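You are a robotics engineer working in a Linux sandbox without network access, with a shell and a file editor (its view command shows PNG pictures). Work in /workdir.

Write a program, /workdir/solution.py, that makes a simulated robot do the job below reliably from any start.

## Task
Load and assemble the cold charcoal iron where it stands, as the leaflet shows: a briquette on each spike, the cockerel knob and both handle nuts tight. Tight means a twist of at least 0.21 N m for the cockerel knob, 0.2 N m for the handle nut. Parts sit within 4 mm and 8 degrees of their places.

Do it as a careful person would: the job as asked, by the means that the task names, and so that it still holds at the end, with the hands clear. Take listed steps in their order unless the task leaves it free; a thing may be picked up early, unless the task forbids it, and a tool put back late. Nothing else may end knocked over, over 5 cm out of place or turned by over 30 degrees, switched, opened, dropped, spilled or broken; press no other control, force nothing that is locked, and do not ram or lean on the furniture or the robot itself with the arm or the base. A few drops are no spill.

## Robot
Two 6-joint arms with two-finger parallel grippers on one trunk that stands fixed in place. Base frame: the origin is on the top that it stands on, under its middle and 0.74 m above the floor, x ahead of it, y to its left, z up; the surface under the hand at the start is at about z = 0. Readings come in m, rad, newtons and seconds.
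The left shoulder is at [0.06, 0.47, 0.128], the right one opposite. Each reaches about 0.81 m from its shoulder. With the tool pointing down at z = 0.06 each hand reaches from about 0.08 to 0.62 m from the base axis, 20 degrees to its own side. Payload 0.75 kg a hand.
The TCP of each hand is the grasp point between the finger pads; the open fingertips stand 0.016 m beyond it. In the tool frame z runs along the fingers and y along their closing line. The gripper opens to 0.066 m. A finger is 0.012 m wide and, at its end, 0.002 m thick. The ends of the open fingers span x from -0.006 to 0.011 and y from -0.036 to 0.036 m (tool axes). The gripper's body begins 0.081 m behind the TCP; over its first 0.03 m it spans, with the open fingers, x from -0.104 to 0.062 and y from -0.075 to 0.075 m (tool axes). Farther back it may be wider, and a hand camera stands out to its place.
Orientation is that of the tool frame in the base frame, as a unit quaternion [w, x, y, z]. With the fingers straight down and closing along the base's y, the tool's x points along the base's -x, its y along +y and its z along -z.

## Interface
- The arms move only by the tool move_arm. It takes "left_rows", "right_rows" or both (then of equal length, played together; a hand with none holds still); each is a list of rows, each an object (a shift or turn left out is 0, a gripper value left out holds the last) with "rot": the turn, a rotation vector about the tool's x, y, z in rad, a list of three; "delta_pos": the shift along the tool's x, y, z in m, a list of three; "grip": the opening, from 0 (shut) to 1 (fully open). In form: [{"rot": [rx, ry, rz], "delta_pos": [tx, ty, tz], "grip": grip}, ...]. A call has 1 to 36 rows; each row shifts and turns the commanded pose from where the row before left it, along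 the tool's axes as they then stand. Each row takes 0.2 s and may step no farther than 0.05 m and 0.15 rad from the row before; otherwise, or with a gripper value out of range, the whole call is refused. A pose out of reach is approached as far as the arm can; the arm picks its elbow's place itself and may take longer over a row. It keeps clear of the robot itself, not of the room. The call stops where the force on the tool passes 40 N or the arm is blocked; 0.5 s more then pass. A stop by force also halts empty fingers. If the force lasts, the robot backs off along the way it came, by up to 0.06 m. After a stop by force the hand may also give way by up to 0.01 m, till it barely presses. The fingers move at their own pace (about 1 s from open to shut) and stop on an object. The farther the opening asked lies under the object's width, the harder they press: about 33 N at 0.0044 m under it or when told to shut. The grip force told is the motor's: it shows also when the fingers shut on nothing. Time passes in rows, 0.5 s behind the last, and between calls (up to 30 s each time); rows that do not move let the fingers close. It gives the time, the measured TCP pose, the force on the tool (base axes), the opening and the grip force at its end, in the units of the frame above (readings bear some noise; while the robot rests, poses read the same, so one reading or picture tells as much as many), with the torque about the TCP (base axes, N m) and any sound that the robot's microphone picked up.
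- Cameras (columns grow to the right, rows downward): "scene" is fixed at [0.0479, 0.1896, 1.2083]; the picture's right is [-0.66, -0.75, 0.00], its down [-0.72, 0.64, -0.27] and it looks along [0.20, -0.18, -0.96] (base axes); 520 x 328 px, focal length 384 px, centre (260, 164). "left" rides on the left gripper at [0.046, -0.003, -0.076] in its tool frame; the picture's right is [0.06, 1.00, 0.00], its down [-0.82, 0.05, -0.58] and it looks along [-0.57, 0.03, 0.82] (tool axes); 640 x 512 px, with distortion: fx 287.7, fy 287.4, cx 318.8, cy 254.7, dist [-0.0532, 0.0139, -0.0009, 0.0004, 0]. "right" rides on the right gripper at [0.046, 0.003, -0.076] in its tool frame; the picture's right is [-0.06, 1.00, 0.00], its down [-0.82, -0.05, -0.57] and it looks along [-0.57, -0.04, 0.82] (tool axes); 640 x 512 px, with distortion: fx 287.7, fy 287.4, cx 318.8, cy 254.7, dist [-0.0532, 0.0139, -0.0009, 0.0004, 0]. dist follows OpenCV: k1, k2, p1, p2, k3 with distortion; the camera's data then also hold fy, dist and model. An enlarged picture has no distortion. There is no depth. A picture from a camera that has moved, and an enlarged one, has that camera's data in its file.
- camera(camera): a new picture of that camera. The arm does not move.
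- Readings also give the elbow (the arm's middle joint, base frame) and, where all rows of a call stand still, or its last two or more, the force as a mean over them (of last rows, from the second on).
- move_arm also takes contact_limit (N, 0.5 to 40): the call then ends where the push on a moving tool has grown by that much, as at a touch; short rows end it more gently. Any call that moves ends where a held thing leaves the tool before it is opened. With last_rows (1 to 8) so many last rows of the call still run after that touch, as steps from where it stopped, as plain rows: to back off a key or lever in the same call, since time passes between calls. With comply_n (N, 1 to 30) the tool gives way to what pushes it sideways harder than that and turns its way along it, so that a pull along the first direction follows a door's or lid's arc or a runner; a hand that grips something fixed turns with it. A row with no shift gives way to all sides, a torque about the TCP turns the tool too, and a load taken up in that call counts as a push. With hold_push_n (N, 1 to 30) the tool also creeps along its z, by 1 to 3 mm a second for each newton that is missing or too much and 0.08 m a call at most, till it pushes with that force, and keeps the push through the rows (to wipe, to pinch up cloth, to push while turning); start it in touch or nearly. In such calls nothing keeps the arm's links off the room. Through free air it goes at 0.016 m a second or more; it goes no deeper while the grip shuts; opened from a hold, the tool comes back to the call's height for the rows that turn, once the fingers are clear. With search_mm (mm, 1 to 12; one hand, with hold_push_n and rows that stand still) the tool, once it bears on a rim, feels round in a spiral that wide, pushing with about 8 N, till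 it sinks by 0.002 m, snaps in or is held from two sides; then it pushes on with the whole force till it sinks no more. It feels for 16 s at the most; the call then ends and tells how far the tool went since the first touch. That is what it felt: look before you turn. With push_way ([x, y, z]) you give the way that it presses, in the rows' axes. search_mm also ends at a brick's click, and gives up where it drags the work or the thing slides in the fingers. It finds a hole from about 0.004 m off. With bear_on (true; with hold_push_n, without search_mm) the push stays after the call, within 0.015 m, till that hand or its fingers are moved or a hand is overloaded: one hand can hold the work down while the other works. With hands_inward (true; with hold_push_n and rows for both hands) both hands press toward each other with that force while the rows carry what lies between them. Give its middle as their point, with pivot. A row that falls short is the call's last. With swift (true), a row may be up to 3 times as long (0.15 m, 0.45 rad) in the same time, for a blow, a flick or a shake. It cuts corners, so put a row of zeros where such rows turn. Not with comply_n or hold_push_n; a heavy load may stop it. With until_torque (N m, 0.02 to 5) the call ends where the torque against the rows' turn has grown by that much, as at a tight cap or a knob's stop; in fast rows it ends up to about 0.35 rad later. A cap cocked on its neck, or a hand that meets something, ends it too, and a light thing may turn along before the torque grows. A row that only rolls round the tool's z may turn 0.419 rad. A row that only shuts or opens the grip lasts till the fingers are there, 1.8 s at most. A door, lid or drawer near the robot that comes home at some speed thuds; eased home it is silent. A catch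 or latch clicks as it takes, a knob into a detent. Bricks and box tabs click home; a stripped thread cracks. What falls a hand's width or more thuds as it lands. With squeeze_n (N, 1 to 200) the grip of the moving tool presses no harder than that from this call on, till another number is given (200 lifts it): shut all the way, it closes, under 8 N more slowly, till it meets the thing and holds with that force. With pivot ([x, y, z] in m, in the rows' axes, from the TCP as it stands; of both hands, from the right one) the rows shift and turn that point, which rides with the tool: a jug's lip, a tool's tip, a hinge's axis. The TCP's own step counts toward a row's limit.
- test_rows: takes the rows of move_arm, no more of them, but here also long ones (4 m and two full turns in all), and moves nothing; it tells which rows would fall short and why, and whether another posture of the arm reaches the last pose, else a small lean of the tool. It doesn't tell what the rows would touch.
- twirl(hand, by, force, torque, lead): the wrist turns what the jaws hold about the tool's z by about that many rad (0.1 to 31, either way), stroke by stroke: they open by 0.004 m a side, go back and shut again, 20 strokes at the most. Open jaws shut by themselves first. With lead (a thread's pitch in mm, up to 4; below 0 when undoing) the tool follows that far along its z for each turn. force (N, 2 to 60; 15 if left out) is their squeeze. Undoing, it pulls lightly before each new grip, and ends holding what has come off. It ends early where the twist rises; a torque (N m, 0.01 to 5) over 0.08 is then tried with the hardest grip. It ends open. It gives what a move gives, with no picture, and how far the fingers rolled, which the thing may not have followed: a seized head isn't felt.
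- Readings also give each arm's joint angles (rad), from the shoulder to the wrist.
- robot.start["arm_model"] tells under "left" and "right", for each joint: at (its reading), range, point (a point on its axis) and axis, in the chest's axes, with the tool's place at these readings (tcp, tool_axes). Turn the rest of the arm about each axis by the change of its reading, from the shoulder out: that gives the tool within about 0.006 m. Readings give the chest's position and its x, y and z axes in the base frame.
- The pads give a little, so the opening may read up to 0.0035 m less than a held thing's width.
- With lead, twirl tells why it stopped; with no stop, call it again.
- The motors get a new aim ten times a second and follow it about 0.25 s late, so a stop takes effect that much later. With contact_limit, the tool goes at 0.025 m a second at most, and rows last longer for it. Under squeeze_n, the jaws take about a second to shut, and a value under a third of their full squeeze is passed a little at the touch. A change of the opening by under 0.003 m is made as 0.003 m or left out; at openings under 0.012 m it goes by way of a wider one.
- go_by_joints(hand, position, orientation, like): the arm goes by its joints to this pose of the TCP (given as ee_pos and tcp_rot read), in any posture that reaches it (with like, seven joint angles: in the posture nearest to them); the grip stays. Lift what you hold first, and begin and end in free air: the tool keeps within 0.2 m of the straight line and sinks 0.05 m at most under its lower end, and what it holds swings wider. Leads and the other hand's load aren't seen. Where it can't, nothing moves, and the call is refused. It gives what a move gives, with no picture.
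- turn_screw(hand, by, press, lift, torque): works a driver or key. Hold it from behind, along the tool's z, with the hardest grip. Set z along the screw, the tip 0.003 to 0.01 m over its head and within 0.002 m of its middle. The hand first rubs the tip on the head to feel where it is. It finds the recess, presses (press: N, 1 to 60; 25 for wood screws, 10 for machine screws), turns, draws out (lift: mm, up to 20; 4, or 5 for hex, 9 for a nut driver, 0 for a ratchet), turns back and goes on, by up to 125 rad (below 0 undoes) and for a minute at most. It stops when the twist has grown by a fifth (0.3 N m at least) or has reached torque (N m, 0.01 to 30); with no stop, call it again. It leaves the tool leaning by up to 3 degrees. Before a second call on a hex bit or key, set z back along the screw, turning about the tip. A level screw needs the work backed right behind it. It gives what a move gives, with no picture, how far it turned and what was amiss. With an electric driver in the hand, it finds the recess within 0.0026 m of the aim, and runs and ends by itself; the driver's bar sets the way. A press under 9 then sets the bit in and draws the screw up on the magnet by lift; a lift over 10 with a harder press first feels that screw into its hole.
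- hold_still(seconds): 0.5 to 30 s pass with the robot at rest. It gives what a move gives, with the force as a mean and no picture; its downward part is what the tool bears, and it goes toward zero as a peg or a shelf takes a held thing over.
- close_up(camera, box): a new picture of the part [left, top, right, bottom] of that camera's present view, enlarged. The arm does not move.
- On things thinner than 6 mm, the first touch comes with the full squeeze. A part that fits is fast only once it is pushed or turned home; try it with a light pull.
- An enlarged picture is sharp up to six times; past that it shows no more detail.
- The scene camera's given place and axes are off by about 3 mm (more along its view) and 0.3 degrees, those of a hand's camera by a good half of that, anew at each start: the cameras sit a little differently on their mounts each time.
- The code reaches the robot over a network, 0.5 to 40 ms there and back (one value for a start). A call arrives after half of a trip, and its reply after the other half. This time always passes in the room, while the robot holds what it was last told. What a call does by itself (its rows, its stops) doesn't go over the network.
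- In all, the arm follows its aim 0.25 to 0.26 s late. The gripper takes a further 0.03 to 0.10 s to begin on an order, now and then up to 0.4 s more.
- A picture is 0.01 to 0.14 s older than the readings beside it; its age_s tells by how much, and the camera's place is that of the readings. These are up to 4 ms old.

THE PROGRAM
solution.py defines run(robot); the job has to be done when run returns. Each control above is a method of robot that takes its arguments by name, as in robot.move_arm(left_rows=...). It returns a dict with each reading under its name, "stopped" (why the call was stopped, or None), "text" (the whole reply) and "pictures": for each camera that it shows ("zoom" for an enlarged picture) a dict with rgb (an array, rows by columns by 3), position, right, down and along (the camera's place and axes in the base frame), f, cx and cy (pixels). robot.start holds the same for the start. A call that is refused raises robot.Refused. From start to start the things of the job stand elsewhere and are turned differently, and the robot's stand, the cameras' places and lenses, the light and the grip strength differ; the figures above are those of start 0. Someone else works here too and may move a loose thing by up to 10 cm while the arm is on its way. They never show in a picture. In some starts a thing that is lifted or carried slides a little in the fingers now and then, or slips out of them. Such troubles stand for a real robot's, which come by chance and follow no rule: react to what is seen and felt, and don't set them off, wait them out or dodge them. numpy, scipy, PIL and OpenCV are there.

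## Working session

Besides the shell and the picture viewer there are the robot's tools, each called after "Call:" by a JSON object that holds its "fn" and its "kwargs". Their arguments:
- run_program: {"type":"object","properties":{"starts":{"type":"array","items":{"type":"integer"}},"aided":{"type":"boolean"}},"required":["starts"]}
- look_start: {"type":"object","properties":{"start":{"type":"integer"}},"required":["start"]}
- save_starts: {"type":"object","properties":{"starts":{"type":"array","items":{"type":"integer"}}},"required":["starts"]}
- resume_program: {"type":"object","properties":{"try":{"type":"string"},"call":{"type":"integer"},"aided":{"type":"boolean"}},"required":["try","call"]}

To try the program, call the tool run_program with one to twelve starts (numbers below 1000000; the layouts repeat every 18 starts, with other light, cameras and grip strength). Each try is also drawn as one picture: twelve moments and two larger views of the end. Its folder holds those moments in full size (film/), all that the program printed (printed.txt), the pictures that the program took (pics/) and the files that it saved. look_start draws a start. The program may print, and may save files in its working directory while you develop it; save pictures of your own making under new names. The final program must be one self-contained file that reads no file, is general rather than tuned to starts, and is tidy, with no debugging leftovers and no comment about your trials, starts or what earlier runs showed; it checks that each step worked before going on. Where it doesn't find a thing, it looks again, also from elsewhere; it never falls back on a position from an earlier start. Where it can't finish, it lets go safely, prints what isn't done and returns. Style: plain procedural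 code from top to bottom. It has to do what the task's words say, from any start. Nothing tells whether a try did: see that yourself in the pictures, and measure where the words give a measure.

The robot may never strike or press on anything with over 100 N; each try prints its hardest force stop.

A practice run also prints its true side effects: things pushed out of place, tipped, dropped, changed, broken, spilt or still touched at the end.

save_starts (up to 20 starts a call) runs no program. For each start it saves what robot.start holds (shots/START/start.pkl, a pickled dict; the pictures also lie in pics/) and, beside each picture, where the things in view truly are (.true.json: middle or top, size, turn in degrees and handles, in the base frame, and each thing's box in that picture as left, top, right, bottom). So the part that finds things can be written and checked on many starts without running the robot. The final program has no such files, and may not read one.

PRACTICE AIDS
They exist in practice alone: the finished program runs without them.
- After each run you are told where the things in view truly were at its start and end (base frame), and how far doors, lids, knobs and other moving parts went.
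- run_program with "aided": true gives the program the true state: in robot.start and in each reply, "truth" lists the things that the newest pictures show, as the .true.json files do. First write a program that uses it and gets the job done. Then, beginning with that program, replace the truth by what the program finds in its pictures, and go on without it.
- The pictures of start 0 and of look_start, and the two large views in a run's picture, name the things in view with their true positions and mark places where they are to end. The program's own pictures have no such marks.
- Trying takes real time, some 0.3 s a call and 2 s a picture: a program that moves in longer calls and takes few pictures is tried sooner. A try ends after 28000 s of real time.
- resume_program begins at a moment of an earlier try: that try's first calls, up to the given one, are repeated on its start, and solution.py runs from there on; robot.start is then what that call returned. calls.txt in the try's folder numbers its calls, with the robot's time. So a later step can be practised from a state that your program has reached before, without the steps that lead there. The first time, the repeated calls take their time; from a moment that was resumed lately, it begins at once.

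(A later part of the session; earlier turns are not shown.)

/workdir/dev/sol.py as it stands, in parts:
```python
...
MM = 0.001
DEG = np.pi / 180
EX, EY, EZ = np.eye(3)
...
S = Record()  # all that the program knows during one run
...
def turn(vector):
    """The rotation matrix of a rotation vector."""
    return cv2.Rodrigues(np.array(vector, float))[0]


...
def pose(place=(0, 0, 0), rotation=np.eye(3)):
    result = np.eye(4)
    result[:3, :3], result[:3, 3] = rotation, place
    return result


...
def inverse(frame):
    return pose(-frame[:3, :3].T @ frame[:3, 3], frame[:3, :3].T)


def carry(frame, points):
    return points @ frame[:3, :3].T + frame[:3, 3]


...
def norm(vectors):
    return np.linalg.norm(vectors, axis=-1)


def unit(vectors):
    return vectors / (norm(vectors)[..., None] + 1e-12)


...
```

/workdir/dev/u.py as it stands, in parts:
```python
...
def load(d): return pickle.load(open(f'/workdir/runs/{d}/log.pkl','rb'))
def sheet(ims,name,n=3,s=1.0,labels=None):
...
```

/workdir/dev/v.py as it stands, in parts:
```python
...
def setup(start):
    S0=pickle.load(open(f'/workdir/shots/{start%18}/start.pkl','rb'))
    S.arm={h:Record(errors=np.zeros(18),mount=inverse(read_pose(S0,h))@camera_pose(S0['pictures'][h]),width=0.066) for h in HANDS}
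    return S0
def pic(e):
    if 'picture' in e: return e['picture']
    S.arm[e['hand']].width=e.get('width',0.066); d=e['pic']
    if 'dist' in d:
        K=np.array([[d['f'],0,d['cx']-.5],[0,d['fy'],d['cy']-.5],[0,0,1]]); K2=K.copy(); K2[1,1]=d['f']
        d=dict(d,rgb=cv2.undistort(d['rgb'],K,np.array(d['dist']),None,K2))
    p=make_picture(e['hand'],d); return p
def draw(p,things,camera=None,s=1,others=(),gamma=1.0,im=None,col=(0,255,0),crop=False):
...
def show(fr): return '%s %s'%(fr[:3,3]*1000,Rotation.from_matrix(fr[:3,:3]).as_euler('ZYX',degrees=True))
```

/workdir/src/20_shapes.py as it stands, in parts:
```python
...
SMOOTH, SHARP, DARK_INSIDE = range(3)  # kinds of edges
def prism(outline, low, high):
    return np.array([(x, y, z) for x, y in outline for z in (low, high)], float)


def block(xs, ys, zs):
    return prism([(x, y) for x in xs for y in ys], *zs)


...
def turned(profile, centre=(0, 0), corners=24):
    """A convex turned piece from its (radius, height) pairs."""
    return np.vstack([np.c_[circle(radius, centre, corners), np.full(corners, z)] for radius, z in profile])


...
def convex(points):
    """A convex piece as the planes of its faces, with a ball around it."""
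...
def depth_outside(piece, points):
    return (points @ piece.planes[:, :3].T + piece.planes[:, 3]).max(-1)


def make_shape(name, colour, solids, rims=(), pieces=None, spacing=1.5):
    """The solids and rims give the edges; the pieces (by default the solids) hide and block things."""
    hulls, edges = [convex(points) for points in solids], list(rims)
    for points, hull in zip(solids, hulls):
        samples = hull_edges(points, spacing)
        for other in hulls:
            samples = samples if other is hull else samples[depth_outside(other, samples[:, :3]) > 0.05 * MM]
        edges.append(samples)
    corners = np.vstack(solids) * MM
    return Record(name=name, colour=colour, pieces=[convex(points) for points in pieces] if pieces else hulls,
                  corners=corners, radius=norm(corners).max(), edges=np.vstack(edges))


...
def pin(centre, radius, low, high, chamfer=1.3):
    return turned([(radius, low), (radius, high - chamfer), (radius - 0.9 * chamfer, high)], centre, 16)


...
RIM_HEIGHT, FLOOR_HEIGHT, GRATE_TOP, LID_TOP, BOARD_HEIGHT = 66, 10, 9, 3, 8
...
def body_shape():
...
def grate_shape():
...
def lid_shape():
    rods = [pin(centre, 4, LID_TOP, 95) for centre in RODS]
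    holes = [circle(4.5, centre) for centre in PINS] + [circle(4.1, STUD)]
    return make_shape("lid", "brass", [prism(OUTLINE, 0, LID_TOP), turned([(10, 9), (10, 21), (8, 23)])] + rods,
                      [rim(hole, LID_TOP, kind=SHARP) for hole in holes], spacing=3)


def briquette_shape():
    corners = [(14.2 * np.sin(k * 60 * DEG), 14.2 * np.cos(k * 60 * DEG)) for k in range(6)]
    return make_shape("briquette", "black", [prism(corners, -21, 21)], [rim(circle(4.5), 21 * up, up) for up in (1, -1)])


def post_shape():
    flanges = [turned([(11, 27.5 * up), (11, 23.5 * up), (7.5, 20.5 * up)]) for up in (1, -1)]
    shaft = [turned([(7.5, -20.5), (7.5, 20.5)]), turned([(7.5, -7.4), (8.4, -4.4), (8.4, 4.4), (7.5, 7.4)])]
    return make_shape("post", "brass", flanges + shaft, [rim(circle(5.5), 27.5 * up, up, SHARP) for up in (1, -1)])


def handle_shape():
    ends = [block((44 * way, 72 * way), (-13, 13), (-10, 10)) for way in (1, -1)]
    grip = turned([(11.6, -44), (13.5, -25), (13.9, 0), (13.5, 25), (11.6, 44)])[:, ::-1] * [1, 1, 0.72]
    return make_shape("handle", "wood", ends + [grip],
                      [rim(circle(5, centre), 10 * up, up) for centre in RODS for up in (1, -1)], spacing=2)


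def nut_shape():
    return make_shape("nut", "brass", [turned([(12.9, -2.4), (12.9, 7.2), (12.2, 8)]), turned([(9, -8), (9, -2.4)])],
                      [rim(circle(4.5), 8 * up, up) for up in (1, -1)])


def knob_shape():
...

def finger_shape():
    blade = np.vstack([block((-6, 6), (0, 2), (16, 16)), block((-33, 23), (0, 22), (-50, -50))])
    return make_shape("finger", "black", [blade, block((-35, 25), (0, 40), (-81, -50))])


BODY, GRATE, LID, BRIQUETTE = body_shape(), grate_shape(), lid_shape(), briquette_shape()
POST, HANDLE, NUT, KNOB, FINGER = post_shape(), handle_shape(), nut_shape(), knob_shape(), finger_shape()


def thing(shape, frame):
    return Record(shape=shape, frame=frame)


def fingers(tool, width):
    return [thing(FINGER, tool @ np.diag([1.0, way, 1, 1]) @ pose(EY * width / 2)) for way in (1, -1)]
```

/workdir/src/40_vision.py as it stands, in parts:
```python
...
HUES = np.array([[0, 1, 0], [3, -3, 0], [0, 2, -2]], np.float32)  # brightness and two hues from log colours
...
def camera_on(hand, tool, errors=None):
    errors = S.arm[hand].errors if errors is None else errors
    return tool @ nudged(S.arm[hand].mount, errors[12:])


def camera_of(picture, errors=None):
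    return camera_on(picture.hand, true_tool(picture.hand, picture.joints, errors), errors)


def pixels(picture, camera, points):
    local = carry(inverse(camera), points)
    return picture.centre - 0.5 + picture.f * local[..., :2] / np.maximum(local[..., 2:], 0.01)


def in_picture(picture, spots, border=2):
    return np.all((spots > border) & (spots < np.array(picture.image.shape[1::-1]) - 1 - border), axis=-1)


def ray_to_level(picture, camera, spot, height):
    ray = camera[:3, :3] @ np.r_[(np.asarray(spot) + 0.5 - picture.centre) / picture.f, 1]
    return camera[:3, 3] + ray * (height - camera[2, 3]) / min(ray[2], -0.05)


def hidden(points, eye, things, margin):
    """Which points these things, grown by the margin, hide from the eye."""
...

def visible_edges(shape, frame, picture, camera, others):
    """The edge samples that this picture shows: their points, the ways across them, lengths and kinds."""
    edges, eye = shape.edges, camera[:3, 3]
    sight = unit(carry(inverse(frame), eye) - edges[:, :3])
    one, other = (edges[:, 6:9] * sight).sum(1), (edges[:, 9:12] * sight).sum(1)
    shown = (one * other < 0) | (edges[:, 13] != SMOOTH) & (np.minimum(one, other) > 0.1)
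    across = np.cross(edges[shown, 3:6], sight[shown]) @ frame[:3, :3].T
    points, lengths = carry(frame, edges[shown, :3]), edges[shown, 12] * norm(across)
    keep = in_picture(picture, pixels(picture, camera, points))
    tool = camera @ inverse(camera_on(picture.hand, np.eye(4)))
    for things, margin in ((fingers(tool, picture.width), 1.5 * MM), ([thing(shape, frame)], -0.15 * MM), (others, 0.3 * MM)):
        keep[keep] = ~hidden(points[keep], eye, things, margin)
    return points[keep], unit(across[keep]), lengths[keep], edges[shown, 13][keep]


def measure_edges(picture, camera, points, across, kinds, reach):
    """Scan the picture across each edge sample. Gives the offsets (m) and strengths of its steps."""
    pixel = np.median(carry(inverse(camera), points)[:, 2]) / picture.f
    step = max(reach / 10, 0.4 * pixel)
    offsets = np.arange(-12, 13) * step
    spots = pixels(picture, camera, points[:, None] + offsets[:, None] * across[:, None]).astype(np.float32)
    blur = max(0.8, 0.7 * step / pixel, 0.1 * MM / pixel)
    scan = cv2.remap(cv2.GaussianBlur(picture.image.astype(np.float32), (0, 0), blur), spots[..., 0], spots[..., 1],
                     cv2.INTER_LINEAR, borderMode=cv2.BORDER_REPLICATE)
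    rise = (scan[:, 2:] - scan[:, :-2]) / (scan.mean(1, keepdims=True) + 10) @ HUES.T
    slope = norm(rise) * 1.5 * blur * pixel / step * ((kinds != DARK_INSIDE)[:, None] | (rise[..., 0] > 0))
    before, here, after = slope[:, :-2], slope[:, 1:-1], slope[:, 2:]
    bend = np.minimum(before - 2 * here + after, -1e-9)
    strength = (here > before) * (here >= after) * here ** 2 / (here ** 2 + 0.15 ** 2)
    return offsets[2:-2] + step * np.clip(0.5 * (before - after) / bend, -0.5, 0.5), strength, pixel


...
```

View /workdir/tmp/a.png

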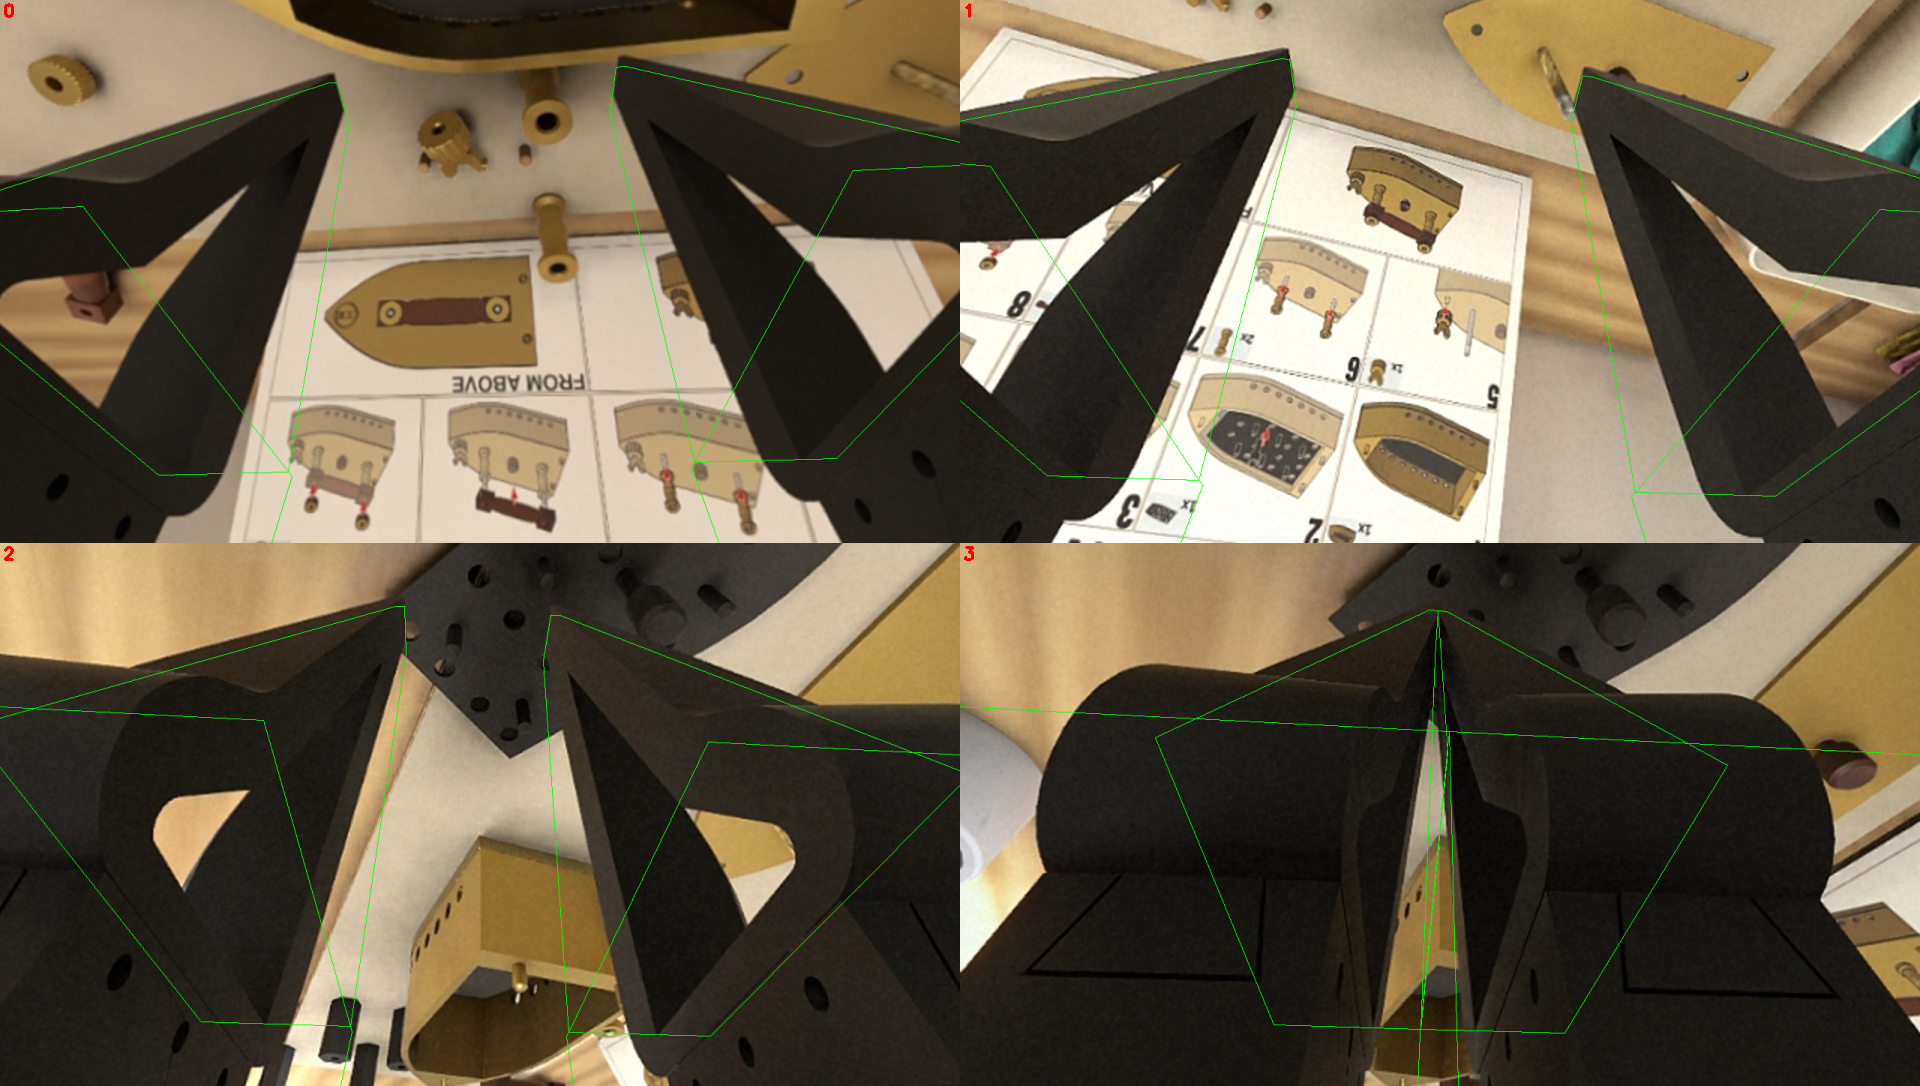

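```bash
cd /workdir; python - <<'E'
s=open('src/20_shapes.py').read()
a=s.index('def finger_shape'); b=s.index('def thing(')
s=s[:a]+'''def finger_shape():
    blade = np.vstack([block((-5.5, 7.5), (0, 2), (16, 16)), block((-31, 24), (3, 22), (-50, -50))])
    return make_shape("finger", None, [blade, block((-31, 28), (3, 30), (-81, -50))])


def palm_shape():
    camera = prism([(63, -64), (29, -88), (42, -107), (76, -83)], -22, 22)[:, [0, 2, 1]]
    return make_shape("palm", None, [block((-32, 40), (-75, 75), (-111, -81)), block((-104, -32), (-28, 28), (-140, -81)),
                                     block((-35, 35), (-45, 45), (-235, -111)), camera], spacing=4)


def board_shape():
    pegs = [pin(centre, 3.5, 0, 14) for centre in ((5, 95), (65, 95))]
    return make_shape("board", None, [block((-380, 380), (-150, 150), (-BOARD_HEIGHT, 0))] + pegs, spacing=5)


def leaflet_shape():
    return make_shape("leaflet", None, [prism([(0, 0), (193, 0), (96, 265)], -210, 210)[:, [2, 0, 1]]], spacing=5)


def trunk_shape():
    mast = [turned([(55, 0), (55, 700)], corners=12)]
    seats = [turned(profile, (50, y), 12) for y in (-470, 470) for profile in ([(110, 0), (110, 30)], [(75, 0), (75, 170)])]
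    return make_shape("trunk", None, mast + seats, spacing=8)


BODY, GRATE, LID, BRIQUETTE = body_shape(), grate_shape(), lid_shape(), briquette_shape()
POST, HANDLE, NUT, KNOB = post_shape(), handle_shape(), nut_shape(), knob_shape()
FINGER, PALM, BOARD, LEAFLET, TRUNK = finger_shape(), palm_shape(), board_shape(), leaflet_shape(), trunk_shape()


'''+s[b:]
s=s.replace('''    corners = np.vstack(solids) * MM
    return Record(name=name, colour=colour, pieces=[convex(points) for points in pieces] if pieces else hulls,
                  corners=corners, radius=norm(corners).max(), edges=np.vstack(edges))''','''    corners, edges = np.vstack(solids) * MM, np.vstack(edges)
    skin = np.vstack([corners, edges[:, :3]])
    return Record(name=name, colour=colour, pieces=[convex(points) for points in pieces] if pieces else hulls,
                  corners=corners, radius=norm(corners).max(), edges=edges,
                  skin=skin[np.unique((skin / (2 * spacing * MM)).round(), axis=0, return_index=True)[1]])''')
s+='''

def gap(movers, others, enough=40 * MM):
    """The least distance between two lists of things (a little under the true one, at most enough)."""
    for mover in movers:
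        for other in others:
            if norm(mover.frame[:3, 3] - other.frame[:3, 3]) < mover.shape.radius + other.shape.radius + enough:
                for one, two in ((mover, other), (other, mover)):
                    points = carry(inverse(two.frame) @ one.frame, one.shape.skin)
                    for piece in two.shape.pieces:
                        near = points[norm(points - piece.middle) < piece.radius + max(enough, 0)]
                        enough = min(enough, depth_outside(piece, near).min(initial=1))
        enough = min(enough, lowest(mover))
    return enough


def lowest(item):
    return (item.shape.corners @ item.frame[2, :3]).min() + item.frame[2, 3]
'''
open('src/20_shapes.py','w').write(s)
E
cat > src/42_search.py <<'E'


# ---------------------------------------------------------------- finding things

def tones(image):
    """Brightness, yellowness and their reference-free kin; shade shifts only the first."""
    red, green, blue = np.log(image.astype(np.float32) + 8).transpose(2, 0, 1)
    return np.dstack([green, green - blue - 1.35 * (red - green)])


def colour_maps(hand, image):
    """How much each pixel looks like each kind of part, against the usual tones of the table."""
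    bright, yellow = (tones(cv2.GaussianBlur(image, (0, 0), 0.7)) - S.arm[hand].ground).transpose(2, 0, 1)
    return {"brass": np.clip((yellow - 0.05) / 0.15, 0, 1), "black": np.clip((-bright - 0.45) / 0.3, 0, 1),
            "wood": np.clip((-yellow - 0.08) / 0.12, 0, 1) * np.clip((-bright - 0.2) / 0.3, 0, 1)}


def edge_maps(image):
    """For each of twelve directions, how clearly an edge crosses it at or beside each pixel."""
    layers = cv2.GaussianBlur(np.log(image.astype(np.float32) + 10) @ HUES.T, (0, 0), 0.7)
    right, down = cv2.Sobel(layers, -1, 1, 0) / 4, cv2.Sobel(layers, -1, 0, 1) / 4
    power = (right ** 2 + down ** 2).sum(2)
    direction = np.arctan2(2 * (right * down).sum(2), (right ** 2 - down ** 2).sum(2))
    maps = [power / (power + 0.15 ** 2) * np.clip(np.cos(direction - k * np.pi / 6), 0, 1) ** 2 for k in range(12)]
    return [cv2.GaussianBlur(cv2.dilate(one.astype(np.float32), np.ones((3, 3))), (0, 0), 0.7) for one in maps]


def shrunk(picture, f):
    scale = min(f / picture.f, 1)
    return Record(**{**vars(picture), "f": picture.f * scale, "centre": picture.centre * scale,
                     "image": cv2.resize(picture.image, None, fx=scale, fy=scale, interpolation=cv2.INTER_AREA)})


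def cover(picture, camera, things):
    """The pixels that these things cover."""
    mask = np.zeros(picture.image.shape[:2], np.uint8)
    for item in things:
        for piece in item.shape.pieces:
            corners = carry(item.frame, piece.corners)
            if carry(inverse(camera), corners)[:, 2].max() > 0.02:
                outline = cv2.convexHull((pixels(picture, camera, corners).clip(-1e4, 1e4) * 16).astype(np.int32))
                cv2.fillConvexPoly(mask, outline, 1, shift=4)
    return mask


def own_fingers(picture, camera):
    return fingers(camera @ inverse(camera_on(picture.hand, np.eye(4))), picture.width)


def search(guesses, picture, camera, radius, others=(), detail=1 * MM):
    """Slide each guess level by up to the radius, to where edges and colours suit it best.
    Gives the guesses at those places with their scores, the best first."""
    distance = carry(inverse(camera), guesses[0].frame[:3, 3])[2]
    small = shrunk(picture, distance / detail)
    span = int(radius * small.f / distance) + 1
    unseen = cv2.dilate(cover(small, camera, own_fingers(small, camera) + list(others)), np.ones((3, 3))) > 0
    colours = colour_maps(picture.hand, small.image)
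    layers = np.array(edge_maps(small.image) + list(colours.values()))
    layers[:, unseen] = 0.4
    layers = np.pad(layers, ((0, 0), (2 * span, 2 * span), (2 * span, 2 * span)), constant_values=0.4)
    windows = np.lib.stride_tricks.sliding_window_view(layers, (2 * span + 1, 2 * span + 1), (1, 2))

    def mean_at(layer, spots):
        spots = spots.round().astype(int) + span
        inside = np.all((spots >= 0) & (spots < windows.shape[2:0:-1]), axis=1)
        chosen = windows[np.broadcast_to(layer, len(spots))[inside], spots[inside, 1], spots[inside, 0]]
        return (chosen.sum(0) + 0.4 * (~inside).sum()) / len(spots)

    results = []
    for guess in guesses:
        points, across, lengths, kinds, outer = shown_edges(guess.shape, guess.frame, camera[:3, 3])
        picks = np.searchsorted(np.cumsum(lengths), (np.arange(70) + 0.5) / 70 * lengths.sum())
        picks = picks[~hidden(points[picks], camera[:3, 3], [guess], -0.15 * MM)]
        points, across, outer = points[picks], across[picks], outer[picks]
        spots = pixels(small, camera, points)
        beside = unit(pixels(small, camera, points + 0.1 * MM * across) - spots)
        score = mean_at((np.arctan2(beside[:, 1], beside[:, 0]) * 12 / np.pi).round().astype(int) % 12, spots)
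        if guess.shape.colour:
            layer = 12 + list(colours).index(guess.shape.colour)
            inner = mean_at(layer, (spots - 2 * beside)[outer])
            score = 0.6 * score + 0.2 * inner + 0.2 * (inner - mean_at(layer, (spots + 2.5 * beside)[outer]))
        row, column = np.unravel_index(score.argmax(), score.shape)
        place = guess.frame[:3, 3]
        spot = pixels(small, camera, place) + [column - span, row - span]
        results.append(Record(shape=guess.shape, frame=pose(ray_to_level(small, camera, spot, place[2]), guess.frame[:3, :3]),
                              score=score[row, column]))
    return sorted(results, key=lambda result: -result.score)
E
python - <<'E'
s=open('/workdir/src/40_vision.py').read()
a=s.index('def visible_edges'); b=s.index('def measure_edges')
s=s[:a]+'''def shown_edges(shape, frame, eye):
    """The edge samples that face the eye: their points, the ways across them (outwards, on an
    outline), their lengths and kinds, and whether they lie on an outline."""
    edges = shape.edges
    sight = unit(carry(inverse(frame), eye) - edges[:, :3])
    one, other = (edges[:, 6:9] * sight).sum(1), (edges[:, 9:12] * sight).sum(1)
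    outer = one * other < 0
    shown = outer | (edges[:, 13] != SMOOTH) & (np.minimum(one, other) > 0.1)
    edges, outer = edges[shown], outer[shown]
    across = np.cross(edges[:, 3:6], sight[shown])
    across[outer & ((across * (edges[:, 6:9] + edges[:, 9:12])).sum(1) < 0)] *= -1
    return carry(frame, edges[:, :3]), unit(across) @ frame[:3, :3].T, edges[:, 12] * norm(across), edges[:, 13], outer


def visible_edges(shape, frame, picture, camera, others):
    """Those of them that this picture shows."""
    points, across, lengths, kinds, _ = shown_edges(shape, frame, camera[:3, 3])
    keep = in_picture(picture, pixels(picture, camera, points))
    for things, margin in ((own_fingers(picture, camera), 1.2), ([thing(shape, frame)], -0.15), (others, 0.3)):
        keep[keep] = ~hidden(points[keep], camera[:3, 3], things, margin * MM)
    return points[keep], across[keep], lengths[keep], kinds[keep]


'''+s[b:]
open('/workdir/src/40_vision.py','w').write(s)
E
cat > dev/t7.py <<'E'
from v import *
setup(0)
L=load('005_start0'); ims=[]
for i in (0,1,6,19,27):
    p=pic(L[i]); cam=camera_of(p); m=cover(p,cam,own_fingers(p,cam))
    S.arm[p.hand].ground=np.median(tones(p.image)[m==0],0); print(S.arm[p.hand].ground)
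    t=time.time()
    g=[thing(BODY,pose([0.3,0.0,0.008],turn(EZ*a*DEG))) for a in range(0,360,6)]
    R=search(g,p,cam,0.15,detail=3*MM); print([(round(r.score,2),show(r.frame)) for r in R[:3]],R[10].score,time.time()-t)
    c=colour_maps(p.hand,p.image)
    ims+=[draw(p,[R[0]]),(np.dstack([c['wood'],c['brass'],c['black']])*255).astype(np.uint8)]
sheet(ims,'tmp/a.png',4,0.7)
for s in (BODY,GRATE,LID,KNOB,POST,NUT,HANDLE,BRIQUETTE,FINGER,PALM,BOARD,LEAFLET,TRUNK): print(s.name,len(s.edges),len(s.skin),len(s.pieces),end='; ')
E
time python dev/t7.py
```

```text
[5.04 0.03]
[(np.float64(0.53), '[320.51 -35.49   8.  ] [-84.   0.   0.]'), (np.float64(0.5), '[318.21 -29.99   8.  ] [-78.   0.   0.]'), (np.float64(0.49), '[314.4   -6.85   8.  ] [-72.   0.   0.]')] 0.416857466016497 0.13916301727294922
[5.04 0.03]
[(np.float64(0.56), '[329.01 -23.26   8.  ] [-84.   0.   0.]'), (np.float64(0.54), '[324.7  -52.02   8.  ] [-90.   0.   0.]'), (np.float64(0.52), '[289.13  10.75   8.  ] [180.   0.   0.]')] 0.4356951432982926 0.1437239646911621
[4.87 0.05]
[(np.float64(0.72), '[334.2  -26.56   8.  ] [-84.   0.   0.]'), (np.float64(0.67), '[337.45 -21.57   8.  ] [-78.   0.   0.]'), (np.float64(0.64), '[331.52 -23.8    8.  ] [-90.   0.   0.]')] 0.4638316246441432 0.14385509490966797
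[5.03 0.04]
[(np.float64(0.58), '[333.06 -23.42   8.  ] [-90.   0.   0.]'), (np.float64(0.54), '[325.57 -26.94   8.  ] [-84.   0.   0.]'), (np.float64(0.5), '[315.88 -24.17   8.  ] [-78.   0.   0.]')] 0.44588053776667674 0.14632248878479004
[5.18 0.05]
[(np.float64(0.53), '[326.93 -43.8    8.  ] [-90.   0.   0.]'), (np.float64(0.48), '[329.28 -43.46   8.  ] [-84.   0.   0.]'), (np.float64(0.45), '[323.92 -35.02   8.  ] [-96.   0.   0.]')] 0.4135838040983043 0.12420821189880371
body 1231 568 28; grate 2032 458 9; lid 1748 381 4; knob 732 280 6; post 1248 456 4; nut 504 184 2; handle 1610 572 3; briquette 324 142 1; finger 471 245 2; palm 631 312 4; board 1048 440 3; leaflet 554 281 1; trunk 2112 1074 5; 
real	0m1.818s
user	0m1.741s
sys	0m0.175s
```

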